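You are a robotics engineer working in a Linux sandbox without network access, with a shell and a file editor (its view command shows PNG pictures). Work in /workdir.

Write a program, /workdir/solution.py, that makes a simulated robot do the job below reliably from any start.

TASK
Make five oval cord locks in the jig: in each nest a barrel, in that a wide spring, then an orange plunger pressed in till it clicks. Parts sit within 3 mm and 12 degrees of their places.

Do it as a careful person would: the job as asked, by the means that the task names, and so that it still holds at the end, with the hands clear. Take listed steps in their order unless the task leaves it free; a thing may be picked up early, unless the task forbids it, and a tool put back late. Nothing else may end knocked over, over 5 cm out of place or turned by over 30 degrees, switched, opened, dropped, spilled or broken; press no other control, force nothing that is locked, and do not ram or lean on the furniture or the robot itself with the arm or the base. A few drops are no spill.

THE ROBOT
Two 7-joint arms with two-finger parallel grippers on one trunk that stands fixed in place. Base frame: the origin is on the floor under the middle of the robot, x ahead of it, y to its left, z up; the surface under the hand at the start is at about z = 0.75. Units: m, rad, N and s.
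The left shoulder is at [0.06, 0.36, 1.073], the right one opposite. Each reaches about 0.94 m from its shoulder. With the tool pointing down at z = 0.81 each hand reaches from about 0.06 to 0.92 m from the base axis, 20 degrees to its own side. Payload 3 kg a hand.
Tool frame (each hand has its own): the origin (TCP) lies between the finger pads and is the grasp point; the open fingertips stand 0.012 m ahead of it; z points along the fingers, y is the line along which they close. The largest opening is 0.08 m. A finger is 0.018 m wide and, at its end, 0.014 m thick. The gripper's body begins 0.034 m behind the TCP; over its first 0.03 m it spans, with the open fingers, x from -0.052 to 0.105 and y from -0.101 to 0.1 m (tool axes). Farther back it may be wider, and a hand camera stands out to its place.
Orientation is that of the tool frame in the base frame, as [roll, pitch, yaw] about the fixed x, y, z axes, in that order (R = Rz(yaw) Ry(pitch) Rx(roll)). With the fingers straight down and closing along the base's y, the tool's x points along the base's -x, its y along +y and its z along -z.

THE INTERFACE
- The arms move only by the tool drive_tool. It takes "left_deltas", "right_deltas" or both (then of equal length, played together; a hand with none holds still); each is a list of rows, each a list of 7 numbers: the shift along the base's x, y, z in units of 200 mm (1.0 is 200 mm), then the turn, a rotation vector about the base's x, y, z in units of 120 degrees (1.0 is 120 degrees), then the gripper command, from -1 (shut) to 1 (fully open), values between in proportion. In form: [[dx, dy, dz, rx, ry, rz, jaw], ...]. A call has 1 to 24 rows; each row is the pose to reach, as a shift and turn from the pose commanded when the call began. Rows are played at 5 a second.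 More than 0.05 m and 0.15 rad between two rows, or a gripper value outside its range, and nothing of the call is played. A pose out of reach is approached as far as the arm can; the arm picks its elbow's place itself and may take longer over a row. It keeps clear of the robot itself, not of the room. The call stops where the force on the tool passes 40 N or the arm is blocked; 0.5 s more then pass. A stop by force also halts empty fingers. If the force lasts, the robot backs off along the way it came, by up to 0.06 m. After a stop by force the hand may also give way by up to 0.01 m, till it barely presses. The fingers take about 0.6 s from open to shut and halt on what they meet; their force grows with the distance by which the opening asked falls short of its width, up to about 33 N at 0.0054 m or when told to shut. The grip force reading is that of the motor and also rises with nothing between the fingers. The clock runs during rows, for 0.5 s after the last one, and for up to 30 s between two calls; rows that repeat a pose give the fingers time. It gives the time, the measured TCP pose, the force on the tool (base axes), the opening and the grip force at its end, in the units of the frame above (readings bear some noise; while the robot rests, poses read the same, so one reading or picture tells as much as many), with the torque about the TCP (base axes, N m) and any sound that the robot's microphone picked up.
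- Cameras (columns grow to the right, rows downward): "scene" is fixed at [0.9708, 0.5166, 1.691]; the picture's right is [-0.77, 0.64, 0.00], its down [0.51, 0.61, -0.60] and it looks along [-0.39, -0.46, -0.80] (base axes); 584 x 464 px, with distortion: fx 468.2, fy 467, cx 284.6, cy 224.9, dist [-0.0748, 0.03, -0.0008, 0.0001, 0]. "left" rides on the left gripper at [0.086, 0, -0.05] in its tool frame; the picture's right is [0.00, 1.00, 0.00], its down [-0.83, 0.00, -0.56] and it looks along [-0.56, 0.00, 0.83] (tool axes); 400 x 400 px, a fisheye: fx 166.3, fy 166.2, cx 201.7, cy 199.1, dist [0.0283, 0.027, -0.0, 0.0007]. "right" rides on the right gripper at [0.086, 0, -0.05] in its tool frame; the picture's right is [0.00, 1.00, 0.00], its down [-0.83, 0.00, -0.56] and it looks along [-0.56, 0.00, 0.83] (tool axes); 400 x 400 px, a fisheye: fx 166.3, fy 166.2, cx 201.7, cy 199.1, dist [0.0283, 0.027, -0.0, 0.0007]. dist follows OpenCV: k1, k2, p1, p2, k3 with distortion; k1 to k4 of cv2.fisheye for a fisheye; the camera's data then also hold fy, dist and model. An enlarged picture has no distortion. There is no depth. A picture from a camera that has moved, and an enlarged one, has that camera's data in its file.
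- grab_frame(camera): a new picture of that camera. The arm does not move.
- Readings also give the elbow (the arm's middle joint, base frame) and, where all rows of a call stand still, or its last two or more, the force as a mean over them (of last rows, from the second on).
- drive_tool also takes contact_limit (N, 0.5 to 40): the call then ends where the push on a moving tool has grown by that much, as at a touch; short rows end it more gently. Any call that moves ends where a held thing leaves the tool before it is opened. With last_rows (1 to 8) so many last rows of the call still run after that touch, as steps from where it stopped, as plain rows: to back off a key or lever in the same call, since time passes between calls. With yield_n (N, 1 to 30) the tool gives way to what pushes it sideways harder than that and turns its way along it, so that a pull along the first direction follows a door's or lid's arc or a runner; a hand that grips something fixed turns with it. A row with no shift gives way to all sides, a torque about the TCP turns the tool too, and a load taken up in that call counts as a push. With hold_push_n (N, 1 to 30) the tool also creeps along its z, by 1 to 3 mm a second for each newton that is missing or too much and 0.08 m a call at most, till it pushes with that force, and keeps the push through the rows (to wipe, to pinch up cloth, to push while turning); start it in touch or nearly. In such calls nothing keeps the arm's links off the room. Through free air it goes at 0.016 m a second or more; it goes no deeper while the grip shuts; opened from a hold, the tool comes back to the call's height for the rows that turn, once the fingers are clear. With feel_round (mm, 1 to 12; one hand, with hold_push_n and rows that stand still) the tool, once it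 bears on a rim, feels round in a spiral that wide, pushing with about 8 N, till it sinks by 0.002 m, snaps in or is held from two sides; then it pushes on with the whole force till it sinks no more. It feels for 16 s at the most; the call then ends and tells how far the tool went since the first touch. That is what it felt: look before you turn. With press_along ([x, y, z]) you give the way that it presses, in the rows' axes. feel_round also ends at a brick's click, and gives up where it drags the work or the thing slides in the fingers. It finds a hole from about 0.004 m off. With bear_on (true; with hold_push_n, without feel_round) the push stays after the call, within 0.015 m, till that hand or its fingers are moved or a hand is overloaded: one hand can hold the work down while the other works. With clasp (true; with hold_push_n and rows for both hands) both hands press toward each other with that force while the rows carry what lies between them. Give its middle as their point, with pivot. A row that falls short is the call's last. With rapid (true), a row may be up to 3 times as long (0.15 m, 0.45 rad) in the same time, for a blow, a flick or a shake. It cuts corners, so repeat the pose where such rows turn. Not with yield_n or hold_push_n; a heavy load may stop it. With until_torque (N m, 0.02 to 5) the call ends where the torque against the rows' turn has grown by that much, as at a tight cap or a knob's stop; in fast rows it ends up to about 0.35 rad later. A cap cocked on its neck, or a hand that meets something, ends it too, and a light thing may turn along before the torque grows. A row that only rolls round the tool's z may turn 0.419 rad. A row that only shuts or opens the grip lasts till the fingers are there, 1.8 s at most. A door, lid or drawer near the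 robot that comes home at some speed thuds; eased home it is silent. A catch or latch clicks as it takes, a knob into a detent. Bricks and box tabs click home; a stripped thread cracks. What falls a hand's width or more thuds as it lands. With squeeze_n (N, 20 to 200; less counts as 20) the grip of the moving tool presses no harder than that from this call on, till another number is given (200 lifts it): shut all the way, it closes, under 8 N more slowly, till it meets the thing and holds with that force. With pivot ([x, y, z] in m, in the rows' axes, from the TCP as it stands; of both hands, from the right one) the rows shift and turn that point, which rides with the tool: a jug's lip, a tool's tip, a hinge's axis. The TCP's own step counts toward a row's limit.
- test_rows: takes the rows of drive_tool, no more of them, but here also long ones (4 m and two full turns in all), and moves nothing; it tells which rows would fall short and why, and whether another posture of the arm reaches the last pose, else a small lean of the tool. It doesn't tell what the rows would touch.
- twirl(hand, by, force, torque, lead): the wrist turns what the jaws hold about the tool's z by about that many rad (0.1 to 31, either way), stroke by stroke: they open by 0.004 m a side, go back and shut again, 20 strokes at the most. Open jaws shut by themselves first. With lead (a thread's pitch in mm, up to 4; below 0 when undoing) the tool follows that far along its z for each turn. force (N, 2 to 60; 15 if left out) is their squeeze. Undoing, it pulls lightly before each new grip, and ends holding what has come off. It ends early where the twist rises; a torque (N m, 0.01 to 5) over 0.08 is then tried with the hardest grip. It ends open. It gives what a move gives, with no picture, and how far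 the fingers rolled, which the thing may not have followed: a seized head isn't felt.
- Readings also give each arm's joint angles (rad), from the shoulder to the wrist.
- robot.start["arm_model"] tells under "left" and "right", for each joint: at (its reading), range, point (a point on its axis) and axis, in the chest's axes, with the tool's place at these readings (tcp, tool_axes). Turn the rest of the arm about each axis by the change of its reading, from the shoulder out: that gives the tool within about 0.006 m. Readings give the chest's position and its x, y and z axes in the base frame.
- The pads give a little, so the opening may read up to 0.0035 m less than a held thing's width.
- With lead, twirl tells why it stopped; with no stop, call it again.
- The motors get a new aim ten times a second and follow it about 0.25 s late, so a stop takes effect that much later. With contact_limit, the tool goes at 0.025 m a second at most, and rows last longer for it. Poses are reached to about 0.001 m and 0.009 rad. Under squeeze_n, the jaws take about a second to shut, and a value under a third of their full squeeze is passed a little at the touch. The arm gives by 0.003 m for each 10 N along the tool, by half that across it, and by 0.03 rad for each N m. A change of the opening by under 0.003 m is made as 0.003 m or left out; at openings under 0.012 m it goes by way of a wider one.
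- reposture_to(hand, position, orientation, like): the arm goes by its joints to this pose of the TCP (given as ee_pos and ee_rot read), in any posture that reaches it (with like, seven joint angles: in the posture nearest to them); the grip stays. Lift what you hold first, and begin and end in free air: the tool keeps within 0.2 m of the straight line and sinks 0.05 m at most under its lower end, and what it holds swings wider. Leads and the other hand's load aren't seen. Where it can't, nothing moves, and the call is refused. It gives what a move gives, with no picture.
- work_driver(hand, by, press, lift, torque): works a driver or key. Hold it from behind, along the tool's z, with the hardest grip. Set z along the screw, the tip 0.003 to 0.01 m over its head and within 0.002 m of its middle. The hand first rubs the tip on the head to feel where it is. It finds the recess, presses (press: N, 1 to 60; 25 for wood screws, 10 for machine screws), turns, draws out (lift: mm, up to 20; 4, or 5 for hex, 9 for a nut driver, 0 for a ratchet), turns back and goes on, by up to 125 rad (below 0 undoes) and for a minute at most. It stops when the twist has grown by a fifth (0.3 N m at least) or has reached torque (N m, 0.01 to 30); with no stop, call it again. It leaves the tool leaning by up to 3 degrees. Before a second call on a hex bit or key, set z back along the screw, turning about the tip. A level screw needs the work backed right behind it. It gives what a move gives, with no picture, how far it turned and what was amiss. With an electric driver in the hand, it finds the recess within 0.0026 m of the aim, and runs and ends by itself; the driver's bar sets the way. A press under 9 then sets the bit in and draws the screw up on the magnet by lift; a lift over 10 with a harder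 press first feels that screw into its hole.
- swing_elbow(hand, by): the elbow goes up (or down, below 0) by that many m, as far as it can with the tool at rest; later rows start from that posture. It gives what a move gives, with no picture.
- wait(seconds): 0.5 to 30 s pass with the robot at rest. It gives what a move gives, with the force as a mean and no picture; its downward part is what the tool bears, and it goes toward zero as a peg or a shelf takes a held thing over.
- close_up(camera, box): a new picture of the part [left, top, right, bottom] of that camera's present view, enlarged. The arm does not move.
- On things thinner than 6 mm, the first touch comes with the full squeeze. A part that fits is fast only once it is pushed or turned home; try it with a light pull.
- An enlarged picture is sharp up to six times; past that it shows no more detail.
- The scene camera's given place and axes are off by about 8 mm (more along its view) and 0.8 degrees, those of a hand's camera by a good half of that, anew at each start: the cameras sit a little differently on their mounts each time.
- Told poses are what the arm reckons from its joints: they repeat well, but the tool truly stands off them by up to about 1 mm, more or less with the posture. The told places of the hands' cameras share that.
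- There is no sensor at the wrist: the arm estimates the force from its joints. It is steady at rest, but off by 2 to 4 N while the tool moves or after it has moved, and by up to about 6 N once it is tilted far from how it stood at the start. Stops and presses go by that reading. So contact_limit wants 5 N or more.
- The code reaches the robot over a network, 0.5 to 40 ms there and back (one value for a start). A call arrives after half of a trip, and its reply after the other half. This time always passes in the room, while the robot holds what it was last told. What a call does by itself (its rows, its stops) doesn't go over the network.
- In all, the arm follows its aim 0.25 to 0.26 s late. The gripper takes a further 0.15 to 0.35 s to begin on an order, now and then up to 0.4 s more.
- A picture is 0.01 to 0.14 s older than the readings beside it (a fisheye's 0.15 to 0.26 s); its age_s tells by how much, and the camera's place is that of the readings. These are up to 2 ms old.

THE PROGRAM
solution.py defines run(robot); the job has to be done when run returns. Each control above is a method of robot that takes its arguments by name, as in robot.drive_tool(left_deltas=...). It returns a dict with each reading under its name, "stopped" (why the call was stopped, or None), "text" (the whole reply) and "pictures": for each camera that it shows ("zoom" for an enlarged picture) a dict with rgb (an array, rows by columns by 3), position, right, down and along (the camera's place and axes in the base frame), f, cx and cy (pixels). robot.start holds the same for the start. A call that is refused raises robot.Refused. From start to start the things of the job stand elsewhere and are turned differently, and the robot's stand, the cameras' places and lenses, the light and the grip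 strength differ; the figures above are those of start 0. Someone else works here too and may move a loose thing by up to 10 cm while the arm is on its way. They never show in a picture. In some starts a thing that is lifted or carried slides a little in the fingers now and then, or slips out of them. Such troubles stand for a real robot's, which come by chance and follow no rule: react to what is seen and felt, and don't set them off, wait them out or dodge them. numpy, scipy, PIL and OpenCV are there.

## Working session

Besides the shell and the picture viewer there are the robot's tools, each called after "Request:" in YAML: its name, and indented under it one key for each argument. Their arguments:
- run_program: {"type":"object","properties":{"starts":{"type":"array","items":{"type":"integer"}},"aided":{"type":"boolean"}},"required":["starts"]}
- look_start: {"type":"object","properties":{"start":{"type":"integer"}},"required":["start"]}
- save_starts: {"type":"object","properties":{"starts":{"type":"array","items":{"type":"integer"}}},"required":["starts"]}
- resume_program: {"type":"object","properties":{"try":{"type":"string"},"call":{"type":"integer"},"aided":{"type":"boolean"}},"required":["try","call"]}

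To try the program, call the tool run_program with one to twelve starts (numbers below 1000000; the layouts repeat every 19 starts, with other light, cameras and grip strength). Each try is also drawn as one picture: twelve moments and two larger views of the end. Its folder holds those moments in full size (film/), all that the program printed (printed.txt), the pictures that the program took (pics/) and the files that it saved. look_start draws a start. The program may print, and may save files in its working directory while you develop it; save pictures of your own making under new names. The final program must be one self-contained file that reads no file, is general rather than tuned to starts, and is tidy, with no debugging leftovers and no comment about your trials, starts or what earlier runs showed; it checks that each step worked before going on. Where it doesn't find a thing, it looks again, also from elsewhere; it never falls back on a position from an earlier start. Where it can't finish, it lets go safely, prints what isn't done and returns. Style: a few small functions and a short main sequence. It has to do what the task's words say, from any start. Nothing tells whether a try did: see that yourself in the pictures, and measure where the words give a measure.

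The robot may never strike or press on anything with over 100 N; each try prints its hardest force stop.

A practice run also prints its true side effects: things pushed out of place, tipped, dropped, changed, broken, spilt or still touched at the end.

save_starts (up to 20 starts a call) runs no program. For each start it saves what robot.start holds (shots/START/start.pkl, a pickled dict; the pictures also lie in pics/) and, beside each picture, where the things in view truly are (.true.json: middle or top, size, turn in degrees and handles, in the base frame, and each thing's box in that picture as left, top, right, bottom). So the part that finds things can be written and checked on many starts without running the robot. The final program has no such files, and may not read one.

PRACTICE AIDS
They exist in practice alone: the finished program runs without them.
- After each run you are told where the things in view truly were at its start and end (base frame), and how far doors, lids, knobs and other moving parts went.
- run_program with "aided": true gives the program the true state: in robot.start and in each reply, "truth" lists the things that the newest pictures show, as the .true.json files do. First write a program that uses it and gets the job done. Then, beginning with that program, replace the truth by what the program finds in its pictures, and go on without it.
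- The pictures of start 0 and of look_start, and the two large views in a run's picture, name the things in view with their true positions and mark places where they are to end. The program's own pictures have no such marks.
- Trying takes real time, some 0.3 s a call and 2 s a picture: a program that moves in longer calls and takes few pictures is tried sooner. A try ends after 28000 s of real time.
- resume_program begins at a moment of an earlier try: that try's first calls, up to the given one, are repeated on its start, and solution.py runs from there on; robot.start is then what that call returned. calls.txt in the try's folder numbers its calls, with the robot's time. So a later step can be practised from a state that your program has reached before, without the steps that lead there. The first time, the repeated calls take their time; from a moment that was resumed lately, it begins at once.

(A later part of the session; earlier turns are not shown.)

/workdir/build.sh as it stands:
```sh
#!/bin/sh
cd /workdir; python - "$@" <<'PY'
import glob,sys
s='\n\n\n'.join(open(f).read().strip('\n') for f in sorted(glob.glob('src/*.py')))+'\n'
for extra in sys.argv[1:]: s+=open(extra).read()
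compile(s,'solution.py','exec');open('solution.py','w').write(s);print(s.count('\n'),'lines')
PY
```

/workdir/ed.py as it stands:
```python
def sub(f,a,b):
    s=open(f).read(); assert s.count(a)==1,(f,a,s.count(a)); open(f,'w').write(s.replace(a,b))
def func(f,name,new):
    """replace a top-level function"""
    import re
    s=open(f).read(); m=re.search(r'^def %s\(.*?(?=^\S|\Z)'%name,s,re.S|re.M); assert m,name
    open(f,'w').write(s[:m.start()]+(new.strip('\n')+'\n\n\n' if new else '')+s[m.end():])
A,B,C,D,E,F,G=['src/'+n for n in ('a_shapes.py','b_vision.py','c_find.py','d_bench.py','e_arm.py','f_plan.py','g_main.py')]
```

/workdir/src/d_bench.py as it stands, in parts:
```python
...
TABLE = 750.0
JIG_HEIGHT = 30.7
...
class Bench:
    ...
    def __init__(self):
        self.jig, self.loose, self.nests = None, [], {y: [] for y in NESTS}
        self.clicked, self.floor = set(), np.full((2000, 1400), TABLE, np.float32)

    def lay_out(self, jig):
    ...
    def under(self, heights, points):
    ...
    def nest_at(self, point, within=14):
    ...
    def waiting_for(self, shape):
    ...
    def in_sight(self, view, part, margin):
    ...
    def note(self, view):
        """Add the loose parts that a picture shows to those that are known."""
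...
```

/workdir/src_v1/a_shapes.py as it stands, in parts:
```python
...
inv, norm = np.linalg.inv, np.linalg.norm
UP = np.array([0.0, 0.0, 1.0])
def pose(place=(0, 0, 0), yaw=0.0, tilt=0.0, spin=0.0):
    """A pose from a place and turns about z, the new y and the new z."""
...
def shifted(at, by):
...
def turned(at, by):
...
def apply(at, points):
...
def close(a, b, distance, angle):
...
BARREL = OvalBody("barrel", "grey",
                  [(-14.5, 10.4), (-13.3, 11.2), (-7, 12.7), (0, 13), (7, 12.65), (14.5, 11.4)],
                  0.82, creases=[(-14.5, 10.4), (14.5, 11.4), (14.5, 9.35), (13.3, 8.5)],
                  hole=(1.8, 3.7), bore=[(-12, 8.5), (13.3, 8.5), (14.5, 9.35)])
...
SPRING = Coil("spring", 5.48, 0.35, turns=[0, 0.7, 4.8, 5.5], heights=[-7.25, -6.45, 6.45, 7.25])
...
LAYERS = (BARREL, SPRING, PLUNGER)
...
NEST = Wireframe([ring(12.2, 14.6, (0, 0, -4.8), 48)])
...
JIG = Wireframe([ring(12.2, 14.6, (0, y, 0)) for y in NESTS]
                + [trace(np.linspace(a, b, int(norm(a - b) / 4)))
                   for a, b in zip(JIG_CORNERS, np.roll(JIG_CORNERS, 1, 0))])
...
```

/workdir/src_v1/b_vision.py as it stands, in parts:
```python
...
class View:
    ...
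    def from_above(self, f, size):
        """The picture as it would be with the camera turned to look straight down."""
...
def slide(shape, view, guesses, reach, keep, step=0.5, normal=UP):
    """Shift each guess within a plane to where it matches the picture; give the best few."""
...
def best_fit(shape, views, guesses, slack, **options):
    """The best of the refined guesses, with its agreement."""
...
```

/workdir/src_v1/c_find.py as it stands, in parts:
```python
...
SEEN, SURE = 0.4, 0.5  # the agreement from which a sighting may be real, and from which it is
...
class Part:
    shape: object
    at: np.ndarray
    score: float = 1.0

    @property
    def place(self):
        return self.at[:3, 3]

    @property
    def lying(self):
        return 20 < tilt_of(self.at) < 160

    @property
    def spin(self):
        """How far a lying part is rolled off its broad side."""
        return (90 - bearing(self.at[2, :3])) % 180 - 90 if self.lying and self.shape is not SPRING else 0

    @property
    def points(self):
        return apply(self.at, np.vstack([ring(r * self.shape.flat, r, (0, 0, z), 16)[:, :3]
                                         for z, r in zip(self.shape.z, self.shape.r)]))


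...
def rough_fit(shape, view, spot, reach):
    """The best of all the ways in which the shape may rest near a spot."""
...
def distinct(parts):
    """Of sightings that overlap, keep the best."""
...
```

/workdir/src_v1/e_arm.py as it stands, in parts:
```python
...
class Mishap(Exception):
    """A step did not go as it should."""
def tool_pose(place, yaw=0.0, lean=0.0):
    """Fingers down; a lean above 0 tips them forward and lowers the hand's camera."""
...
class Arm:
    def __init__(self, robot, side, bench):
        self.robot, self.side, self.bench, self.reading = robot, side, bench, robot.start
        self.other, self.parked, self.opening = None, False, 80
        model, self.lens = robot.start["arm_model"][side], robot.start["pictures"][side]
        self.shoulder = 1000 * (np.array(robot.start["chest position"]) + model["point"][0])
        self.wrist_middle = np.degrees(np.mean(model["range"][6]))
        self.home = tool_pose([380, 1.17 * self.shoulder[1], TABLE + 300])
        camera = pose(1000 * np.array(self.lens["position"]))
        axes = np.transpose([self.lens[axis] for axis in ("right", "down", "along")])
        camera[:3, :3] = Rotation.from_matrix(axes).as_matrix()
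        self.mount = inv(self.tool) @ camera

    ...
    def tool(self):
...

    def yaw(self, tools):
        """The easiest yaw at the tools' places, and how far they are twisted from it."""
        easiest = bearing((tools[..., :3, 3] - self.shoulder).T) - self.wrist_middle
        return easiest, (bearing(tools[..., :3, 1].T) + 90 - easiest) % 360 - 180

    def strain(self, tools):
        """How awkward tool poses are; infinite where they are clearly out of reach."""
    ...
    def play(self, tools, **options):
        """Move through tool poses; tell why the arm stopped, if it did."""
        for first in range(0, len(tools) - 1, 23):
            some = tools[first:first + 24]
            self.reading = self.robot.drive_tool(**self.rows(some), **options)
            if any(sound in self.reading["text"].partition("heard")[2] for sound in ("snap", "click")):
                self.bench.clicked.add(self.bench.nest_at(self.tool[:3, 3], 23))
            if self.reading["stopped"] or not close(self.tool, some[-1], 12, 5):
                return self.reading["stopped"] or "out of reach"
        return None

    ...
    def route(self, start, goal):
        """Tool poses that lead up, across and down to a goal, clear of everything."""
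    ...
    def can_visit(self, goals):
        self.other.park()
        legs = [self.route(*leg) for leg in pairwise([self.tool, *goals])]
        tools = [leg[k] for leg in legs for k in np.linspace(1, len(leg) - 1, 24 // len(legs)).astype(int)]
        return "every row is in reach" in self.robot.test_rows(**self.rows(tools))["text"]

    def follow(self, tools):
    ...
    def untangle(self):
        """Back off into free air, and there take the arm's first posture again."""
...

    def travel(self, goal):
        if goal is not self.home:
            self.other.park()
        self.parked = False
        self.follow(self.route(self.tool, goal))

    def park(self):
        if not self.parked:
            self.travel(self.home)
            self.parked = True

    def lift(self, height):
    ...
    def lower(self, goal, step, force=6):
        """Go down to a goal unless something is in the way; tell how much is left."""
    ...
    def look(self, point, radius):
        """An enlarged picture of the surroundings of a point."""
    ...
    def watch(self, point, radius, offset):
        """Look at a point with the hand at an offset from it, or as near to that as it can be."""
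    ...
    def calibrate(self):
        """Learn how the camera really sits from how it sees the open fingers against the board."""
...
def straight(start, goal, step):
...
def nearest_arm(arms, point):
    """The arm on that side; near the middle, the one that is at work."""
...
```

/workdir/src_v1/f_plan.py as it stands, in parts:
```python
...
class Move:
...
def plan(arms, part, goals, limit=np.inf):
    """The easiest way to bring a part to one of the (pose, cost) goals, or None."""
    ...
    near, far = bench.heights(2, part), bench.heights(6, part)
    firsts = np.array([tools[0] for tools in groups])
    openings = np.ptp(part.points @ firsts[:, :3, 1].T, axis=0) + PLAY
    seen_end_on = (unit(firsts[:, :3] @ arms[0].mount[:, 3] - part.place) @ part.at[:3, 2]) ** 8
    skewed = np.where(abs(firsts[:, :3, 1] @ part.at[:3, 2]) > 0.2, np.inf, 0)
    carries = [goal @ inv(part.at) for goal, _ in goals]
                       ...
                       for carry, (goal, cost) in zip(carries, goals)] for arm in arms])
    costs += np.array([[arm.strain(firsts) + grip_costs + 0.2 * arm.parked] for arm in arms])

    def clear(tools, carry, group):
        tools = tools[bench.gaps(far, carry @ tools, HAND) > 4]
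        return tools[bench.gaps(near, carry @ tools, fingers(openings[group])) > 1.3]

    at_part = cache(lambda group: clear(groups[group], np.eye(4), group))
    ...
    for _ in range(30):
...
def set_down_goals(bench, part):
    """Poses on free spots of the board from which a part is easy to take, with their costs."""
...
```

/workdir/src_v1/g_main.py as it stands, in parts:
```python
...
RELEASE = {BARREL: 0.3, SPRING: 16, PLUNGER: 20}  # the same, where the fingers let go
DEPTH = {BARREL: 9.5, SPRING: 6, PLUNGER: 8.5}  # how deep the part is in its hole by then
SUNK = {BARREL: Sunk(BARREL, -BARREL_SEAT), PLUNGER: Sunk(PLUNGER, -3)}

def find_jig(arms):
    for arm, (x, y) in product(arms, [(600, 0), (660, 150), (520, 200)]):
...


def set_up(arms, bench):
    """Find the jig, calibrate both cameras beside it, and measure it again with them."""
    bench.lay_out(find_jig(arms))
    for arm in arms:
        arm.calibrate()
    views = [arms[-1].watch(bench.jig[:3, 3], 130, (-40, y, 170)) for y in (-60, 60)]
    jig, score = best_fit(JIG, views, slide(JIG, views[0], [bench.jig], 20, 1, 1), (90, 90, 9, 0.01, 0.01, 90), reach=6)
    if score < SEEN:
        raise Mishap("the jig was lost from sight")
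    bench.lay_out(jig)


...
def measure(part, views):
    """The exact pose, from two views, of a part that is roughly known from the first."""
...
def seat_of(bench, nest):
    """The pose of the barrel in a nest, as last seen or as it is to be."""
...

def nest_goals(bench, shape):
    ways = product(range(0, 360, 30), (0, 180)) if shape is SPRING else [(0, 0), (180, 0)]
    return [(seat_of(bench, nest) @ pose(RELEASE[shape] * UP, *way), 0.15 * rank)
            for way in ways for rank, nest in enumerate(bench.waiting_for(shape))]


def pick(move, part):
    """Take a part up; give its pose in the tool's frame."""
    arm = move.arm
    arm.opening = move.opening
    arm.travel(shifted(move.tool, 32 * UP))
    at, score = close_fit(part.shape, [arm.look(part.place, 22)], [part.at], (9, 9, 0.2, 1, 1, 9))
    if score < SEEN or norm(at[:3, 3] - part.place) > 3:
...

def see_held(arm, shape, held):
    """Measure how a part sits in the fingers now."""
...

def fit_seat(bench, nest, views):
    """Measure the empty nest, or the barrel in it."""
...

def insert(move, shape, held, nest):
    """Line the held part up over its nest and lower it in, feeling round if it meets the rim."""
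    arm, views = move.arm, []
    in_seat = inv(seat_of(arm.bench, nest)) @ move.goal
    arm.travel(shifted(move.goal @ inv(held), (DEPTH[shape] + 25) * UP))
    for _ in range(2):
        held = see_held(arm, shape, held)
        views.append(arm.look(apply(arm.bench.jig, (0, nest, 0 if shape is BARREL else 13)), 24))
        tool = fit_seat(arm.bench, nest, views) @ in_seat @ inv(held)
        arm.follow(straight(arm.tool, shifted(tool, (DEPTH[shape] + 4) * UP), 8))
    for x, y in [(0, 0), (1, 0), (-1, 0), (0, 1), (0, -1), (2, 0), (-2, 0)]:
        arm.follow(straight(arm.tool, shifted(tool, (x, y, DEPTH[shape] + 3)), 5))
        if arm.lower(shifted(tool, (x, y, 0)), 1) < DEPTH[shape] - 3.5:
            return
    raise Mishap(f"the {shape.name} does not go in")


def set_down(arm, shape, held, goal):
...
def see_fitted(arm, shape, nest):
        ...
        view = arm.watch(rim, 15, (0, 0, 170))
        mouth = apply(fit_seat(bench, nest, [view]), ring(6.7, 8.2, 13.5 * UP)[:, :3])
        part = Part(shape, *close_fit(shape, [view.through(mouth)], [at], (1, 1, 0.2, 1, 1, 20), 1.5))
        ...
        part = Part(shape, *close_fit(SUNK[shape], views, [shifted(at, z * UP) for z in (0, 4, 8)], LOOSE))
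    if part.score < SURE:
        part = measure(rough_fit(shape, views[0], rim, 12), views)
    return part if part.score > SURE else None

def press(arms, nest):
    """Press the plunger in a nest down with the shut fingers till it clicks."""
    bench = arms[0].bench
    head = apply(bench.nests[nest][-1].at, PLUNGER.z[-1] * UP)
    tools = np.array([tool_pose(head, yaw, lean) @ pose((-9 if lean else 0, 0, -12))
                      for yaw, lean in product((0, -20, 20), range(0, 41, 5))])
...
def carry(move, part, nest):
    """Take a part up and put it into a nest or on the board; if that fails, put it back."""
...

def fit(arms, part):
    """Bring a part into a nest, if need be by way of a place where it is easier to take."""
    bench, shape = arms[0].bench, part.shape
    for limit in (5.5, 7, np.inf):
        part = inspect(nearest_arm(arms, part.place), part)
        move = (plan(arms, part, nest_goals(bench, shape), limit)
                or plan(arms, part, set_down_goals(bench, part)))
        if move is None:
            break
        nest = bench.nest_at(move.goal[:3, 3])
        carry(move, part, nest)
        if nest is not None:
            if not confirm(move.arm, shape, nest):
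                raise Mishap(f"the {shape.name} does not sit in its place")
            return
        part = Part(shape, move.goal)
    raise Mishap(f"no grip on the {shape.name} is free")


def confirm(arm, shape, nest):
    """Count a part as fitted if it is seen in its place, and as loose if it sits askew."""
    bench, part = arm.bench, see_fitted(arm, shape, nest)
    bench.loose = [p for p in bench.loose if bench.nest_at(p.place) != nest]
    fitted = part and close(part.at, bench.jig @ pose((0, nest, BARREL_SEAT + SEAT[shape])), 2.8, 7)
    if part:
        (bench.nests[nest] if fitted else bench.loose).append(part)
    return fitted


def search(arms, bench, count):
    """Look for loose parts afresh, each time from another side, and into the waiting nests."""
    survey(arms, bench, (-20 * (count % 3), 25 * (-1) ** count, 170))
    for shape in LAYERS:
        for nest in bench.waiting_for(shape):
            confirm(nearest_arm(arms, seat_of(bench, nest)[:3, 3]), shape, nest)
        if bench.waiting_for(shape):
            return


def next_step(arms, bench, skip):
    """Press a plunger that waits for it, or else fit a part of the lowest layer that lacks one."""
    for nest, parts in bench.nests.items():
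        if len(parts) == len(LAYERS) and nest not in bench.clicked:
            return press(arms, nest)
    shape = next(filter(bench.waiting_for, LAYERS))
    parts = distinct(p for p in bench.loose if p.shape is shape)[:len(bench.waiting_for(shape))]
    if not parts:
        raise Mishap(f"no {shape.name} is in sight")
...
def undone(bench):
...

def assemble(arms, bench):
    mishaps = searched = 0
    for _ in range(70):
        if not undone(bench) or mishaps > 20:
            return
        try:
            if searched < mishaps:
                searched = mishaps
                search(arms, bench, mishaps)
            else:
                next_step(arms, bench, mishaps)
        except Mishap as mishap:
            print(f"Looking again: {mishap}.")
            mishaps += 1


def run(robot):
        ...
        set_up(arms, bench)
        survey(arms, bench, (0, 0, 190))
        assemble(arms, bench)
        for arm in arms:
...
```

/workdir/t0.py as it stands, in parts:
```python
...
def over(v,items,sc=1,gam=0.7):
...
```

```bash
cd /workdir && python - <<'E'
from ed import *
sub(D,'''        self.clicked, self.floor = set(), np.full((2000, 1400), TABLE, np.float32)
''','''        self.pressed, self.clicked, self.tried_grips = [], set(), []
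        self.floor = np.full((2000, 1400), TABLE, np.float32)
''')
# arm
sub(E,'''            if any(sound in self.reading["text"].partition("heard")[2] for sound in ("snap", "click")):''',
'''            if any(sound in str(self.reading.get("heard")) for sound in ("snap", "click")):''')
sub(E,'''        self.other.park()
        legs = [self.route(*leg) for leg in pairwise([self.tool, *goals])]
''','''        """Whether the arm reaches the goals in turn, with some twist to spare."""
        self.get_ready()
        goals = [turned(goal, 4 * np.sign(self.yaw(goal)[1]) * UP) for goal in goals]
        legs = [self.route(*leg) for leg in pairwise([self.tool, *goals])]
''')
sub(E,'''    def travel(self, goal):
        if goal is not self.home:
            self.other.park()
        self.parked = False
        self.follow(self.route(self.tool, goal))

    def park(self):
        if not self.parked:
            self.travel(self.home)
            self.parked = True
''','''    def get_ready(self):
        """Have the other arm make room, and straighten out an upper arm that has rolled over."""
        self.other.park()
        if abs(self.reading[self.side + "_joint angles"][2]) > 1.5 and not self.holding:
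            self.untangle()

    def travel(self, goal):
        self.get_ready()
        self.follow(self.route(self.tool, goal))

    def park(self):
        if not self.parked:
            self.follow(self.route(self.tool, self.home))
''')
sub(E,'self.other, self.parked, self.opening = None, False, 80','self.other, self.opening = None, 80')
sub(E,'''    def yaw(self, tools):''','''    @property
    def parked(self):
        return close(self.tool, self.home, 10, 10)

    def yaw(self, tools):''')
# plan
sub(F,'''    costs += np.array([[arm.strain(firsts) + grip_costs + 0.2 * arm.parked] for arm in arms])
''','''    costs += np.array([[arm.strain(firsts) + grip_costs + 0.2 * arm.parked] for arm in arms])
    for tried in bench.tried_grips:
        costs += [close(tool, tried, 25, 20) for tool in firsts]
''')
# main
func(G,'find_jig','''
def measure_jig(arm, jig, height):
    """The jig's pose from two pictures that are taken over a guess, or None."""
    views = [arm.watch(jig[:3, 3], 133, (-height / 4.4, y, height)) for y in (-65, 65)]
    guesses = slide(JIG, views[0], [jig], 20, 1, 1)
    jig, score = best_fit(JIG, views, guesses, (90, 90, 9, 0.01, 0.01, 90), reach=6)
    return jig if score > SEEN else None


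def find_jig(arms):
    for arm, (x, y) in product(arms, [(600, 0), (660, 150), (520, 200)]):
        arm.travel(tool_pose((x, y * np.sign(arm.shoulder[1]), TABLE + 300)))
        wide = arm.look(arm.tool[:3, 3] + [50, 0, -270], 330).from_above(200, 640)
        middle = wide.eye * [1, 1, 0] + [150, 0, TABLE + JIG_HEIGHT]
        guesses = slide(JIG, wide, [pose(middle, yaw) for yaw in range(-88, 90, 4)], 250, 3, 4)
        guess, score = best_fit(JIG, [wide], guesses, (90, 90, 0.1, 0.01, 0.01, 90), reach=8)
        if score > 0.2 and (jig := measure_jig(arm, guess, 270)) is not None:
            return jig
    raise Mishap("the jig was not found")
''')
func(G,'set_up','''
def set_up(arms, bench):
    """Find the jig, calibrate both cameras beside it, and measure it again with one of them."""
    bench.lay_out(find_jig(arms))
    for arm in arms:
        arm.calibrate()
    for arm in reversed(arms):
        if (jig := measure_jig(arm, bench.jig, 170)) is not None:
            return bench.lay_out(jig)
    raise Mishap("the jig was lost from sight")
''')
func(G,'survey','''
def survey(arms, bench, count):
    """Look over the whole workplace for loose parts afresh, for each count from another side."""
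    offset = (-20 * (count % 3), (0, 25, 0, -25)[count % 4], 170 if count else 190)
    bench.loose = [part for part in bench.loose if bench.nest_at(part.place) is not None]
    for y, x in product(np.linspace(330, -290, 5), (-145, 25, 150) if count > 1 else (-145, 25)):
        point = apply(bench.jig, (x, y, -20))
        if bench.under(bench.floor, point) < bench.jig[2, 3] + 1:
            bench.note(nearest_arm(arms, point).watch(point, 110, offset))
''')
func(G,'inspect','''
def inspect(arms, part):
    """Look at a remembered part and its neighbours again; give it as it rests now, or None."""
    arm = nearest_arm(arms, part.place)
    bench, side = arm.bench, np.sign(arm.shoulder[1])
    wide = arm.watch(part.place, 75, (30, -40 * side, 150))
    bench.loose = [p for p in bench.loose if not bench.in_sight(wide, p, 25)]
    bench.note(wide)
    near = [p for p in bench.loose if p.shape is part.shape and norm(p.place - part.place) < 45]
    if not near:
        return None
    part = min(near, key=lambda p: norm(p.place - part.place))
    bench.loose.remove(part)
    part = measure(part, [wide, arm.watch(part.place, 26, (10, 30 * side, 65))])
    if part.score < SEEN:
        return None
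    bench.loose.append(part)
    return part
''')
func(G,'nest_goals','''
def nest_goals(bench, shape):
    """The poses in which a part may be let go in a waiting nest, with their costs."""
    ways = product(range(0, 360, 30), (0, 180)) if shape is SPRING else [(0, 0), (180, 0)]
    return [(seat_of(bench, nest) @ pose(RELEASE[shape] * UP, *way), 0.15 * rank)
            for way in ways for rank, nest in enumerate(bench.waiting_for(shape))]
''')
sub(G,'''    arm = move.arm
    arm.opening = move.opening
    arm.travel(shifted(move.tool, 32 * UP))''','''    arm = move.arm
    arm.opening = move.opening
    arm.bench.tried_grips.append(move.tool)
    arm.travel(shifted(move.tool, 32 * UP))''')
func(G,'fit_seat','''
def fit_seat(bench, nest, view):
    """Measure the empty nest, or the barrel in it."""
    shape, turn = (SUNK[BARREL], 0.3) if bench.nests[nest] else (NEST, 0.01)
    guesses = slide(shape, view, [seat_of(bench, nest)], 3.5, 1, 0.4, view.camera[:3, 2])
    at, score = best_fit(shape, [view], guesses, (0.2, 0.2, 0.2, 0.01, 0.01, turn))
    if score < SEEN:
        raise Mishap("the nest does not look as it should")
    return at
''')
func(G,'insert','''
def insert(move, shape, held, nest):
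    """Line the held part up over its nest and lower it in, feeling round if it meets the rim."""
    arm, bench = move.arm, move.arm.bench
    arm.travel(shifted(move.goal @ inv(held), (DEPTH[shape] + 25) * UP))
    seat = fit_seat(bench, nest, arm.look(apply(bench.jig, (0, nest, 0 if shape is BARREL else 13)), 24))
    goal = seat @ inv(seat_of(bench, nest)) @ move.goal
    held = see_held(arm, shape, held)
    for x, y in [(0, 0), (1, 0), (-1, 0), (0, 1), (0, -1), (2, 0), (-2, 0)]:
        above = shifted(goal, (x, y, DEPTH[shape] + 3.5))
        arm.follow(straight(arm.tool, above @ inv(held), 8))
        held = see_held(arm, shape, held)
        arm.follow(straight(arm.tool, above @ inv(held), 5))
        if arm.lower(shifted(goal, (x, y, 0)) @ inv(held), 1) < DEPTH[shape] - 3.5:
            return
    raise Mishap(f"the {shape.name} does not go in")
''')
sub(G,'fit_seat(bench, nest, [view])','fit_seat(bench, nest, view)')
sub(G,'''    if part.score < SURE:
        part = measure(rough_fit(shape, views[0], rim, 12), views)
    return part if part.score > SURE else None''','''    if part.score < SEEN:
        part = measure(rough_fit(shape, views[0], rim, 12), views)
    return part if part.score > SEEN else None''')
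sub(G,'''    bench = arms[0].bench
    head =''','''    bench = arms[0].bench
    bench.pressed.append(nest)
    head =''')
func(G,'fit','''
def fit(arms, part):
    """Bring a part into a nest, if need be by way of a place where it is easier to take."""
    bench, shape = arms[0].bench, part.shape
    for limit in (5.5, 7, np.inf):
        move = (plan(arms, part, nest_goals(bench, shape), limit)
                or plan(arms, part, set_down_goals(bench, part)))
        if move is None:
            break
        nest = bench.nest_at(move.goal[:3, 3])
        carry(move, part, nest)
        if nest is not None:
            if not confirm(move.arm, shape, nest):
                raise Mishap(f"the {shape.name} does not sit in its place")
            return bench.tried_grips.clear()
        part = inspect(arms, Part(shape, move.goal))
        if part is None:
            raise Mishap(f"the {shape.name} is not where it was put")
    raise Mishap(f"no grip on the {shape.name} is free")


def choose(arms, bench, shape, skip):
    """The next loose part of a shape, measured; those on the jig come first."""
    for _ in range(6):
        parts = distinct(p for p in bench.loose if p.shape is shape)[:len(bench.waiting_for(shape))]
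        if not parts:
            break
        parts.sort(key=lambda p: (p.place[2] < bench.jig[2, 3], p.place[1]))
        if part := inspect(arms, parts[skip % len(parts)]):
            return part
    raise Mishap(f"no {shape.name} is in sight")
''')
func(G,'search','''
def search(arms, bench, count):
    """Look for loose parts afresh, and into the nests that wait for a part."""
    survey(arms, bench, count)
    for shape in LAYERS:
        for nest in bench.waiting_for(shape):
            confirm(nearest_arm(arms, seat_of(bench, nest)[:3, 3]), shape, nest)
        if bench.waiting_for(shape):
            return
''')
func(G,'next_step','''
def next_step(arms, bench, skip):
    """Press a plunger that waits for it, or else fit a part of the lowest layer that lacks one."""
    for nest, parts in bench.nests.items():
        if len(parts) == len(LAYERS) and nest not in bench.clicked:
            return press(arms, nest)
    return fit(arms, choose(arms, bench, next(filter(bench.waiting_for, LAYERS)), skip))
''')
sub(G,'''    bench.pressed.append(nest)
''','')
sub(D,'self.pressed, self.clicked, self.tried_grips = [], set(), []','self.clicked, self.tried_grips = set(), []')
func(G,'assemble','''
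def assemble(arms, bench):
    """Work step by step; after a mishap, take stock again and go on."""
    failures = 0
    survey(arms, bench, 0)
    while undone(bench) and failures < 10:
        try:
            if failures:
                search(arms, bench, failures)
            next_step(arms, bench, failures // 2)
            failures = 0
        except Mishap as mishap:
            print(f"Looking again: {mishap}.")
            failures += 1
''')
sub(G,'''        survey(arms, bench, (0, 0, 190))
''','')
E
./build.sh devtail.py
```

```text
1221 lines
```

```bash
cd /workdir
sed -i 's/_S\[.t.\]>2200/_S["t"]>2400/' devtail.py && ./build.sh devtail.py && python -c "
import ast,sys
import solution" && python -m pyflakes solution.py 2>/dev/null | head
```

```text
1221 lines
```

Request:
run_program:
  starts: [0,5,7,8,13,15]
  aided: true

```text
start 0: the program ran to its end; ended at 1102 s after 508 calls; force stops 0; side effects: lk plunger2 on the floor; picture: runs/012_start0/film.png
truly, at the start (base frame, m): oval barrel middle [0.656, 0.218, 0.775], turned 25.0 degrees; wide spring middle [0.724, 0.228, 0.766], turned -26.0 degrees; oval barrel middle [0.533, 0.02, 0.773], turned -158.0 degrees; wide spring middle [0.576, 0.06, 0.766], turned 131.0 degrees; oval barrel middle [0.58, 0.22, 0.775], turned -50.0 degrees; wide spring middle [0.585, 0.337, 0.766], turned -128.0 degrees; oval barrel middle [0.599, 0.282, 0.775], turned -89.0 degrees; wide spring middle [0.655, 0.254, 0.768], turned -150.0 degrees; oval barrel middle [0.48, -0.122, 0.76], turned 81.0 degrees; wide spring middle [0.528, 0.113, 0.766], turned -102.0 degrees; oval plunger middle [0.592, -0.216, 0.766], turned -11.0 degrees; oval plunger middle [0.544, -0.259, 0.766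], turned 39.0 degrees; oval plunger middle [0.692, -0.193, 0.766], turned 57.0 degrees; oval plunger middle [0.498, -0.262, 0.759], turned -16.0 degrees; oval plunger middle [0.653, -0.237, 0.766], turned -164.0 degrees; cord lock barrel middle [0.736, 0.402, 0.758], turned -149.0 degrees
truly, at the end (base frame, m): oval barrel middle [0.686, 0.076, 0.785], turned -90.0 degrees; oval barrel middle [0.685, -0.015, 0.785], turned 90.0 degrees; wide spring middle [0.684, -0.062, 0.781], turned 31.0 degrees; oval barrel middle [0.685, 0.03, 0.785], turned -90.0 degrees; oval barrel middle [0.686, 0.122, 0.785], turned -90.0 degrees; oval barrel middle [0.685, -0.062, 0.785], turned -90.0 degrees; wide spring middle [0.686, -0.016, 0.781], turned 162.0 degrees; oval plunger middle [0.685, 0.03, 0.803], turned 92.0 degrees; oval plunger middle [0.685, -0.015, 0.803], turned 91.0 degrees; oval plunger middle [0.004, 0.741, 0.008], turned 120.0 degrees; oval plunger middle [0.685, -0.062, 0.803], turned 89.0 degrees; oval plunger middle [0.642, -0.174, 0.766], turned -173.0 degrees; tall cupboard left door middle [0.358, -0.751, 0.956], turned to 0.0 degrees (shut 0.0, open 100.0); cord lock board middle [0.625, 0.03, 0.759], turned -90.0 degrees; nest jig middle [0.685, 0.03, 0.77], turned -90.0 degrees; cord lock leaflet middle [0.767, -0.441, 0.883], turned -166.0 degrees
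truly, parts that move: tall cupboard left door turns from 0 (shut) to 100 (open) degrees: 0 at the start, 0 to 0 on the way, 0 at the end
Looking again: the plunger has moved.
Stopped: it found no way there; nothing moved.
Not done: nest 4 lacks its plunger, nest 5 lacks its plunger
time 1102 pics 154 cpu 183

start 5: the program ran to its end; ended at 1881 s after 807 calls; force stops 1, the hardest at 53 N; side effects: none; picture: runs/012_start5/film.png
truly, at the start (base frame, m): oval barrel middle [0.475, -0.112, 0.76], turned -86.0 degrees; wide spring middle [0.491, 0.089, 0.756], turned -105.0 degrees; oval barrel middle [0.774, 0.129, 0.76], turned -93.0 degrees; wide spring middle [0.561, -0.095, 0.766], turned 20.0 degrees; oval barrel middle [0.642, 0.112, 0.775], turned -100.0 degrees; wide spring middle [0.521, 0.216, 0.766], turned 109.0 degrees; oval barrel middle [0.529, -0.194, 0.773], turned 32.0 degrees; wide spring middle [0.537, 0.176, 0.766], turned 49.0 degrees; oval barrel middle [0.605, -0.033, 0.773], turned -80.0 degrees; wide spring middle [0.727, 0.094, 0.766], turned -94.0 degrees; oval plunger middle [0.53, -0.15, 0.766], turned 39.0 degrees; oval plunger middle [0.636, -0.349, 0.766], turned -116.0 degrees; oval plunger middle [0.493, -0.345, 0.757], turned 8.0 degrees; oval plunger middle [0.571, -0.205, 0.766], turned 45.0 degrees; oval plunger middle [0.586, -0.157, 0.766], turned 4.0 degrees; cord lock leaflet middle [0.784, -0.544, 0.883], turned -166.0 degrees
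truly, at the end (base frame, m): oval barrel middle [0.685, -0.025, 0.785], turned 90.0 degrees; oval barrel middle [0.685, -0.115, 0.785], turned 90.0 degrees; oval barrel middle [0.685, 0.022, 0.785], turned -90.0 degrees; oval barrel middle [0.685, -0.162, 0.785], turned -90.0 degrees; oval barrel middle [0.686, -0.07, 0.785], turned -90.0 degrees; oval plunger middle [0.53, -0.15, 0.766], turned 40.0 degrees; oval plunger middle [0.685, -0.162, 0.803], turned 90.0 degrees; oval plunger middle [0.493, -0.336, 0.757], turned 4.0 degrees; oval plunger middle [0.543, 0.016, 0.766], turned -157.0 degrees; oval plunger middle [0.685, -0.115, 0.803], turned 89.0 degrees; cord lock board middle [0.625, -0.07, 0.759], turned -90.0 degrees; nest jig middle [0.685, -0.07, 0.77], turned -90.0 degrees; cord lock leaflet middle [0.784, -0.544, 0.883], turned -166.0 degrees
truly, parts that move: tall cupboard left door turns from 0 (shut) to 100 (open) degrees: 0 at the start, 0 to 0 on the way, 0 at the end
Looking again: the fingers met something beside the barrel.
Looking again: the fingers met something beside the barrel.
Looking again: the fingers missed the plunger.
Looking again: the fingers missed the plunger.
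Looking again: the right hand did not arrive (stopped in row 15 (right hand): the held thing left the tool; the commanded pose is now the measured one).
Looking again: the plunger has moved.
aborted
time 1881 pics 257 cpu 505

start 7: the program ran to its end; ended at 1315 s after 614 calls; force stops 0; side effects: none; picture: runs/012_start7/film.png
truly, at the start (base frame, m): oval barrel middle [0.511, -0.241, 0.773], turned -137.0 degrees; wide spring middle [0.5, 0.014, 0.757], turned -25.0 degrees; oval barrel middle [0.644, -0.177, 0.773], turned 64.0 degrees; oval barrel middle [0.536, 0.221, 0.773], turned 145.0 degrees; wide spring middle [0.658, 0.308, 0.757], turned -26.0 degrees; oval barrel middle [0.618, 0.106, 0.773], turned 48.0 degrees; wide spring middle [0.536, 0.072, 0.766], turned 145.0 degrees; oval barrel middle [0.625, -0.106, 0.773], turned -40.0 degrees; wide spring middle [0.62, 0.2, 0.768], turned -39.0 degrees; oval plunger middle [0.502, -0.324, 0.762], turned -105.0 degrees; oval plunger middle [0.612, -0.065, 0.766], turned -19.0 degrees; oval plunger middle [0.617, 0.044, 0.766], turned 96.0 degrees; oval plunger middle [0.636, -0.293, 0.766], turned 120.0 degrees; oval plunger middle [0.588, -0.197, 0.766], turned -49.0 degrees; cord lock barrel middle [0.736, 0.352, 0.758], turned -149.0 degrees; cord lock plunger middle [0.778, 0.232, 0.754], turned 30.0 degrees
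truly, at the end (base frame, m): oval barrel middle [0.686, -0.112, 0.785], turned 90.0 degrees; wide spring middle [0.686, -0.112, 0.781], turned -14.0 degrees; oval barrel middle [0.686, -0.065, 0.785], turned 90.0 degrees; oval barrel middle [0.685, 0.072, 0.785], turned 90.0 degrees; wide spring middle [0.685, 0.073, 0.781], turned -122.0 degrees; oval barrel middle [0.686, 0.026, 0.785], turned 91.0 degrees; wide spring middle [0.686, -0.065, 0.781], turned 20.0 degrees; oval barrel middle [0.685, -0.019, 0.785], turned -90.0 degrees; oval plunger middle [0.686, -0.112, 0.803], turned 90.0 degrees; oval plunger middle [0.685, -0.019, 0.803], turned 91.0 degrees; oval plunger middle [0.685, 0.072, 0.803], turned 91.0 degrees; oval plunger middle [0.686, -0.065, 0.803], turned 86.0 degrees; oval plunger middle [0.686, 0.026, 0.803], turned 92.0 degrees; tall cupboard left door middle [0.358, -0.801, 0.956], turned to 0.0 degrees (shut 0.0, open 100.0)
truly, parts that move: tall cupboard left door turns from 0 (shut) to 100 (open) degrees: 0 at the start, 0 to 0 on the way, 0 at the end
Looking again: the right hand did not arrive (stopped in row 20 (right hand): the held thing left the tool; the commanded pose is now the measured one).
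All five cord locks are made.
time 1315 pics 171 cpu 215

start 8: the program ran to its end; ended at 1154 s after 528 calls; force stops 0; side effects: none; picture: runs/012_start8/film.png
truly, at the start (base frame, m): oval barrel middle [0.497, -0.054, 0.773], turned 48.0 degrees; oval barrel middle [0.502, 0.031, 0.773], turned -24.0 degrees; oval barrel middle [0.594, 0.124, 0.775], turned 83.0 degrees; wide spring middle [0.645, 0.197, 0.766], turned 30.0 degrees; oval barrel middle [0.6, -0.275, 0.773], turned 90.0 degrees; wide spring middle [0.564, -0.122, 0.766], turned -98.0 degrees; oval barrel middle [0.549, -0.373, 0.773], turned 148.0 degrees; wide spring middle [0.462, -0.199, 0.766], turned -32.0 degrees; oval plunger middle [0.549, -0.222, 0.766], turned 24.0 degrees; oval plunger middle [0.555, -0.414, 0.766], turned 102.0 degrees; oval plunger middle [0.442, -0.318, 0.759], turned 46.0 degrees; oval plunger middle [0.555, -0.178, 0.766], turned 29.0 degrees; oval plunger middle [0.49, -0.362, 0.766], turned 158.0 degrees; cord lock plunger middle [0.728, 0.133, 0.754], turned 30.0 degrees; cord lock barrel middle [0.733, 0.181, 0.758], turned 144.0 degrees; cord lock plunger middle [0.734, 0.15, 0.754], turned 64.0 degrees
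truly, at the end (base frame, m): oval barrel middle [0.636, -0.027, 0.785], turned -90.0 degrees; wide spring middle [0.636, -0.073, 0.781], turned 7.0 degrees; oval barrel middle [0.636, -0.165, 0.785], turned -90.0 degrees; oval barrel middle [0.636, -0.074, 0.785], turned 90.0 degrees; wide spring middle [0.635, -0.026, 0.781], turned 18.0 degrees; oval barrel middle [0.636, -0.12, 0.785], turned 91.0 degrees; wide spring middle [0.636, -0.165, 0.781], turned -127.0 degrees; oval barrel middle [0.636, -0.211, 0.785], turned 91.0 degrees; wide spring middle [0.636, -0.214, 0.781], turned -96.0 degrees; oval plunger middle [0.636, -0.074, 0.803], turned 92.0 degrees; oval plunger middle [0.636, -0.211, 0.803], turned 93.0 degrees; oval plunger middle [0.636, -0.12, 0.803], turned 91.0 degrees; oval plunger middle [0.636, -0.027, 0.803], turned -90.0 degrees; oval plunger middle [0.636, -0.165, 0.803], turned 89.0 degrees; cord lock leaflet middle [0.715, -0.59, 0.883], turned -165.0 degrees
Looking again: the right hand did not arrive (stopped in row 15 (right hand): the held thing left the tool; the commanded pose is now the measured one).
All five cord locks are made.
time 1154 pics 161 cpu 182

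start 13: the program ran to its end; ended at 342 s after 148 calls; force stops 0; side effects: lk barrel2 on the floor; picture: runs/012_start13/film.png
truly, at the start (base frame, m): oval barrel middle [0.638, -0.023, 0.773], turned 69.0 degrees; wide spring middle [0.702, 0.17, 0.768], turned 79.0 degrees; oval barrel middle [0.751, 0.215, 0.775], turned -159.0 degrees; oval barrel middle [0.87, 0.131, 0.76], turned 93.0 degrees; oval barrel middle [0.719, -0.086, 0.773], turned 57.0 degrees; oval barrel middle [0.624, -0.272, 0.773], turned -3.0 degrees; wide spring middle [0.602, -0.008, 0.757], turned 98.0 degrees; oval plunger middle [0.701, -0.263, 0.766], turned 174.0 degrees; oval plunger middle [0.619, -0.143, 0.766], turned 2.0 degrees; oval plunger middle [0.703, -0.198, 0.766], turned 78.0 degrees; oval plunger middle [0.644, -0.18, 0.766], turned -21.0 degrees; oval plunger middle [0.708, -0.158, 0.766], turned 75.0 degrees; cord lock leaflet middle [0.872, -0.492, 0.883], turned -166.0 degrees; cord lock board middle [0.725, -0.02, 0.759], turned -90.0 degrees; cord lock barrel middle [0.836, 0.352, 0.758], turned -149.0 degrees; nest jig middle [0.785, -0.02, 0.77], turned -90.0 degrees
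truly, at the end (base frame, m): oval barrel middle [0.681, -0.079, 0.773], turned 61.0 degrees; oval barrel middle [0.751, 0.215, 0.775], turned -159.0 degrees; oval barrel middle [0.516, 0.288, 0.01], turned 116.0 degrees; oval barrel middle [0.785, -0.02, 0.785], turned 90.0 degrees; oval barrel middle [0.785, -0.112, 0.785], turned -90.0 degrees; wide spring middle [0.602, -0.008, 0.757], turned 98.0 degrees; oval plunger middle [0.701, -0.263, 0.766], turned 174.0 degrees; oval plunger middle [0.619, -0.143, 0.766], turned 2.0 degrees; oval plunger middle [0.703, -0.198, 0.766], turned 78.0 degrees; oval plunger middle [0.644, -0.18, 0.766], turned -21.0 degrees; oval plunger middle [0.708, -0.158, 0.766], turned 75.0 degrees; tall cupboard left door middle [0.458, -0.801, 0.956], turned to 0.0 degrees (shut 0.0, open 100.0)
truly, parts that move: tall cupboard left door turns from 0 (shut) to 100 (open) degrees: 0 at the start, 0 to 0 on the way, 0 at the end
Stopped: it found no way there; nothing moved.
Not done: nest 1 lacks its spring, nest 2 lacks its barrel, nest 3 lacks its spring, nest 4 lacks its barrel, nest 5 lacks its barrel
time 342 pics 48 cpu 91

start 15: the program ran to its end; ended at 997 s after 472 calls; force stops 0; side effects: none; picture: runs/012_start15/film.png
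truly, at the start (base frame, m): oval barrel middle [0.615, 0.059, 0.773], turned -119.0 degrees; oval barrel middle [0.701, 0.025, 0.773], turned 23.0 degrees; wide spring middle [0.614, 0.168, 0.766], turned -163.0 degrees; oval barrel middle [0.741, 0.101, 0.775], turned -163.0 degrees; wide spring middle [0.683, 0.279, 0.757], turned 60.0 degrees; oval barrel middle [0.726, -0.15, 0.773], turned -13.0 degrees; wide spring middle [0.63, 0.023, 0.766], turned 98.0 degrees; oval barrel middle [0.698, -0.254, 0.773], turned 114.0 degrees; oval plunger middle [0.731, -0.324, 0.766], turned 111.0 degrees; oval plunger middle [0.689, -0.306, 0.766], turned -89.0 degrees; oval plunger middle [0.619, -0.227, 0.766], turned -44.0 degrees; oval plunger middle [0.596, -0.155, 0.764], turned -74.0 degrees; oval plunger middle [0.625, -0.086, 0.766], turned -126.0 degrees; cord lock barrel middle [0.836, 0.302, 0.758], turned -149.0 degrees; cord lock board middle [0.725, -0.07, 0.759], turned -90.0 degrees; cord lock barrel middle [0.883, 0.231, 0.758], turned 144.0 degrees
truly, at the end (base frame, m): oval barrel middle [0.786, -0.07, 0.785], turned 90.0 degrees; wide spring middle [0.784, 0.023, 0.781], turned -94.0 degrees; oval barrel middle [0.785, -0.024, 0.785], turned -90.0 degrees; oval barrel middle [0.785, 0.023, 0.785], turned 90.0 degrees; oval barrel middle [0.785, -0.116, 0.785], turned -89.0 degrees; wide spring middle [0.785, -0.163, 0.781], turned -15.0 degrees; oval barrel middle [0.786, -0.162, 0.785], turned 90.0 degrees; wide spring middle [0.785, -0.024, 0.781], turned 26.0 degrees; oval plunger middle [0.786, -0.162, 0.803], turned 90.0 degrees; oval plunger middle [0.785, -0.116, 0.803], turned 92.0 degrees; oval plunger middle [0.786, -0.07, 0.803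], turned 90.0 degrees; oval plunger middle [0.785, -0.024, 0.803], turned 90.0 degrees; oval plunger middle [0.785, 0.023, 0.803], turned 91.0 degrees; tall cupboard left door middle [0.458, -0.851, 0.956], turned to 0.0 degrees (shut 0.0, open 100.0)
truly, parts that move: tall cupboard left door turns from 0 (shut) to 100 (open) degrees: 0 at the start, 0 to 0 on the way, 0 at the end
All five cord locks are made.
time 997 pics 140 cpu 137
```

```bash
cd /workdir
tail -32 runs/012_start0/log.txt | cut -c1-170; echo; tail -22 runs/012_start13/log.txt | cut -c1-170; grep -c REPOST runs/012*/log.txt
```

```text
 965.0   lower left -0.3
 966.9   grip 0.0 -> 19.1 [ 0.7  0.6 -0.   2.1 -1.9  0.4 -0.7]
 977.5   fit #141 insert/carry SUNK[BARREL] 0.73 [685.4  30.1 785.5] yaw 90 tilt 0 err [0.4 0.1 0.5] yaw 0 tilt 0
 977.5   fit #142 see_held/insert PLUNGER 0.81 [686.3  29.6 838.6] yaw 92 tilt 1 err [ 0.3 -0.4 -0.4] yaw -0 tilt -0
 979.7   fit #143 see_held/insert PLUNGER 0.81 [684.8  29.8 817.5] yaw 90 tilt 1 err [ 0.8 -0.2  0.5] yaw -0 tilt -0
 985.1   lower left -0.1
 986.8   grip 25.1 -> 24.8 [ 1.4  1.2 -0.9  1.8  0.4  0.1  0.9]
 995.1   fit #145 see_fitted SUNK[PLUNGER] 0.68 [685.   29.9 803.9] yaw 92 tilt 1 err [-0.  -0.1 -0.1] yaw -0 tilt 1
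1005.5    STOP stopped in row 21 (right hand): the force on the tool changed by as much as was asked; the commanded pose now  [[-1.0, -0.6, 2.2]]
1005.5     heard: snap ["right joints allow a turn about the tool's z of", 'heard', 'stopped in row 21 (right hand)']
1005.5   lower left 19.2
1015.9   fit #147 inspect PLUNGER 0.83 [ 691.8 -192.9  766.6] yaw 57 tilt 85 err [-0.2  0.1  0.6] yaw -0 tilt 0
1015.9 PLAN plunger (692,-193) tilt 85 cpu 0.6 None
1015.9    test: right hand would fall short: row 22, 23, 24 (row 22: joint 2, 7 at its end (1 is at the shoulder); short by 0.004 m and 0.75 rad; another posture of t
1015.9    test: right hand would fall short: row 22, 23, 24 (row 22: joint 2, 7 at its end (1 is at the shoulder); short by 0.004 m and 0.803 rad; another posture of 
1015.9    test: right hand would fall short: row 22, 23, 24 (row 22: joint 2, 7 at its end (1 is at the shoulder); short by 0.003 m and 0.646 rad; another posture of 
1023.7 PLAN plunger (692,-193) tilt 85 cpu 1.6 left yaw -19 lean 30 -> [534.5   9.7 767.7] yaw -59 tilt 85 yaw -135 lean 30 held [10.9  1.   4.3]
1031.2   fit #148 pick/carry PLUNGER 0.87 [ 692.3 -192.7  766.5] yaw 57 tilt 85 err [0.3 0.3 0.5] yaw -0 tilt 0
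1034.3   lower left -0.2
1036.6   grip 0.0 -> 19.4 [ 0.8  1.2 -0.2  1.  -0.1  0.4  0.6]
1047.2   lower left -0.2
1049.1   grip 25.4 -> 25.6 [-0.4  1.1  0.9  1.9 -0.5  0.8 -1.6]
1063.5   fit #150 inspect PLUNGER 0.82 [536.7   9.6 766.4] yaw -56 tilt 85 err [-0.3 -0.4  0.4] yaw -0 tilt -0
1069.0    test: right hand would fall short: row 15, 16 (row 15: joint 7 at its end (1 is at the shoulder); short by 0.015 m and 0.401 rad; another posture of the arm
1069.0 PLAN plunger (537,10) tilt 85 cpu 0.7 left yaw -147 lean -30 -> [685.7  76.2 805.6] yaw 90 tilt 0 yaw -10 lean 55 held [ 4.4  0.  13.2]
1077.0   fit #151 pick/carry PLUNGER 0.89 [536.6   9.5 766.5] yaw -56 tilt 85 err [-0.4 -0.5  0.5] yaw -0 tilt -0
1080.0   lower left 0.0
1081.9   grip 0.0 -> 18.7 [ 0.5  0.6  0.2  2.  -1.2  0.7 -0.9]
1091.7   fit #152 insert/carry SUNK[BARREL] 0.75 [685.7  76.4 785.8] yaw 90 tilt 0 err [-0.3  0.4  0.8] yaw -0 tilt 0
1091.7   fit #153 see_held/insert PLUNGER 0.82 [685.8  75.1 839.1] yaw 92 tilt 1 err [0.8 0.1 0.1] yaw 0 tilt -0
1100.0     heard: thud, thud, thud ['left_mean force', 'right_mean force', "left joints allow a turn about the tool's z of", 'heard']
1100.0   grip 24.7 -> 24.8 [ 2.9  0.6 -2.4  3.  -0.1 -0.4  0.5]

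 265.3    test: left hand would fall short: row 21, 22, 23, 24 (row 21: joint 2, 7 at its end (1 is at the shoulder); short by 0.013 m and 0.244 rad; another posture 
 265.3    test: left hand would fall short: row 9, 10, 11, 12, 13, 14, 15, 16 (row 9: joint 7 at its end (1 is at the shoulder); short by 0.005 m and 0.262 rad; anoth
 265.3    test: left hand would fall short: row 9, 10, 11, 12, 13, 14, 15, 16 (row 9: joint 7 at its end (1 is at the shoulder); short by 0.004 m and 0.209 rad; anoth
 265.3    test: left hand would fall short: row 22, 23, 24 (row 22: joint 2, 7 at its end (1 is at the shoulder); short by 0.029 m and 0.349 rad; another posture of t
 265.3    test: left hand would fall short: row 22, 23, 24 (row 22: joint 2, 7 at its end (1 is at the shoulder); short by 0.019 m and 0.244 rad; another posture of t
 265.3    test: left hand would fall short: row 9, 10, 11, 12, 13, 14, 15, 16 (row 9: joint 7 at its end (1 is at the shoulder); short by 0.005 m and 0.262 rad; anoth
 265.3 PLAN barrel (869,131) tilt 93 cpu 2.3 left yaw -12 lean 20 -> [634.5  59.8 770.6] yaw -150 tilt 90 yaw 105 lean 23 held [-5.1 -0.3 10.9]
 272.9   fit #41 pick/carry BARREL 0.60 [869.  131.9 761.9] yaw 94 tilt 92 err [-1.   0.9  1.9] yaw 1 tilt 0
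 276.1   lower left 0.1
 278.0   grip 0.0 -> 23.8 [ 0.2  1.2  0.1  1.  -0.2  0.6  0.2]
 289.0   lower left 0.7
 290.8   grip 29.8 -> 29.7 [ 1.2  1.2 -0.9  1.4  0.6  1.2  2.1]
 303.6   fit #43 inspect BARREL 0.67 [628.6  64.6 770.2] yaw 23 tilt 92 err [-0.4 -0.4  1.2] yaw -0 tilt 0
 303.6 PLAN barrel (629,65) tilt 92 cpu 0.8 left yaw 112 lean -50 -> [784.4  25.7 786.5] yaw 90 tilt 0 yaw 12 lean 42 held [ 2.7 -0.  13. ]
 312.2   fit #44 pick/carry BARREL 0.82 [628.9  64.9 770.1] yaw -157 tilt 93 err [-0.1 -0.1  1.1] yaw -0 tilt 1
 315.3   lower left 0.6
 317.3   grip 0.0 -> 23.8 [ 0.7  0.7 -0.3  2.   2.   0.8  0.7]
 325.8   fit #45 insert/carry NEST 0.84 [784.4  26.2 786.6] yaw 90 tilt 0 
 325.8   fit #46 see_held/insert BARREL 0.67 [784.6  26.4 821.3] yaw 87 tilt 1 err [-0.4  0.4  0.3] yaw -0 tilt -1
 328.3   fit #47 see_held/insert BARREL 0.65 [784.2  28.1 799.7] yaw 24 tilt 1 err [0.2 2.1 0.7] yaw -65 tilt -1
 340.4     heard: thud, thud ['left_mean force', 'right_mean force', "left joints allow a turn about the tool's z of", 'heard']
 340.4   grip 29.8 -> 29.7 [ 2.7  1.1 -2.1  2.7  0.2  1.   1.3]
runs/012_start0/log.txt:2
runs/012_start13/log.txt:0
runs/012_start15/log.txt:1
runs/012_start5/log.txt:2
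runs/012_start7/log.txt:2
runs/012_start8/log.txt:1
```

```bash
cd /workdir && tail -12 runs/012_start0/calls.txt | cut -c1-400; echo; tail -12 runs/012_start13/calls.txt | cut -c1-400; python sv.py 012_start13 "[44,45,46,47]" 4 350
```

```text
496 1080.0 s drive_tool
497 1081.9 s drive_tool
498 1083.4 s drive_tool
499 1088.9 s drive_tool
500 1091.7 s drive_tool
501 1091.7 s close_up
502 1091.8 s close_up
503 1093.1 s drive_tool
504 1095.0 s drive_tool
505 1098.3 s drive_tool
506 1100.0 s drive_tool
507 1101.5 s drive_tool

136 318.9 s drive_tool
137 324.3 s drive_tool
138 325.8 s drive_tool
139 325.9 s close_up
140 326.0 s close_up
141 328.3 s drive_tool
142 328.4 s close_up
143 331.5 s drive_tool
144 333.6 s drive_tool
145 338.4 s drive_tool
146 340.4 s drive_tool
147 341.9 s drive_tool
```

View /workdir/pics/a.png

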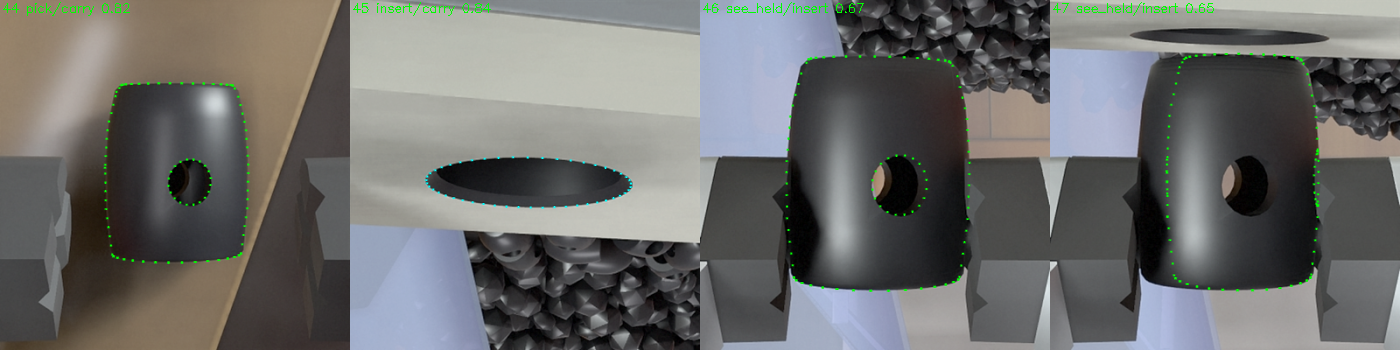

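```bash
cd /workdir && cat > solution.py <<'E'
import numpy as np
def run(robot):
    print(robot.start['text'][:1500])
    rows=[[0,0,-k*7/200,0,0,0,-1] for k in (0,1,2,3,3,3,3)]
    print(robot.test_rows(left_deltas=rows)['text'])
E
```

```text
(no output)
```

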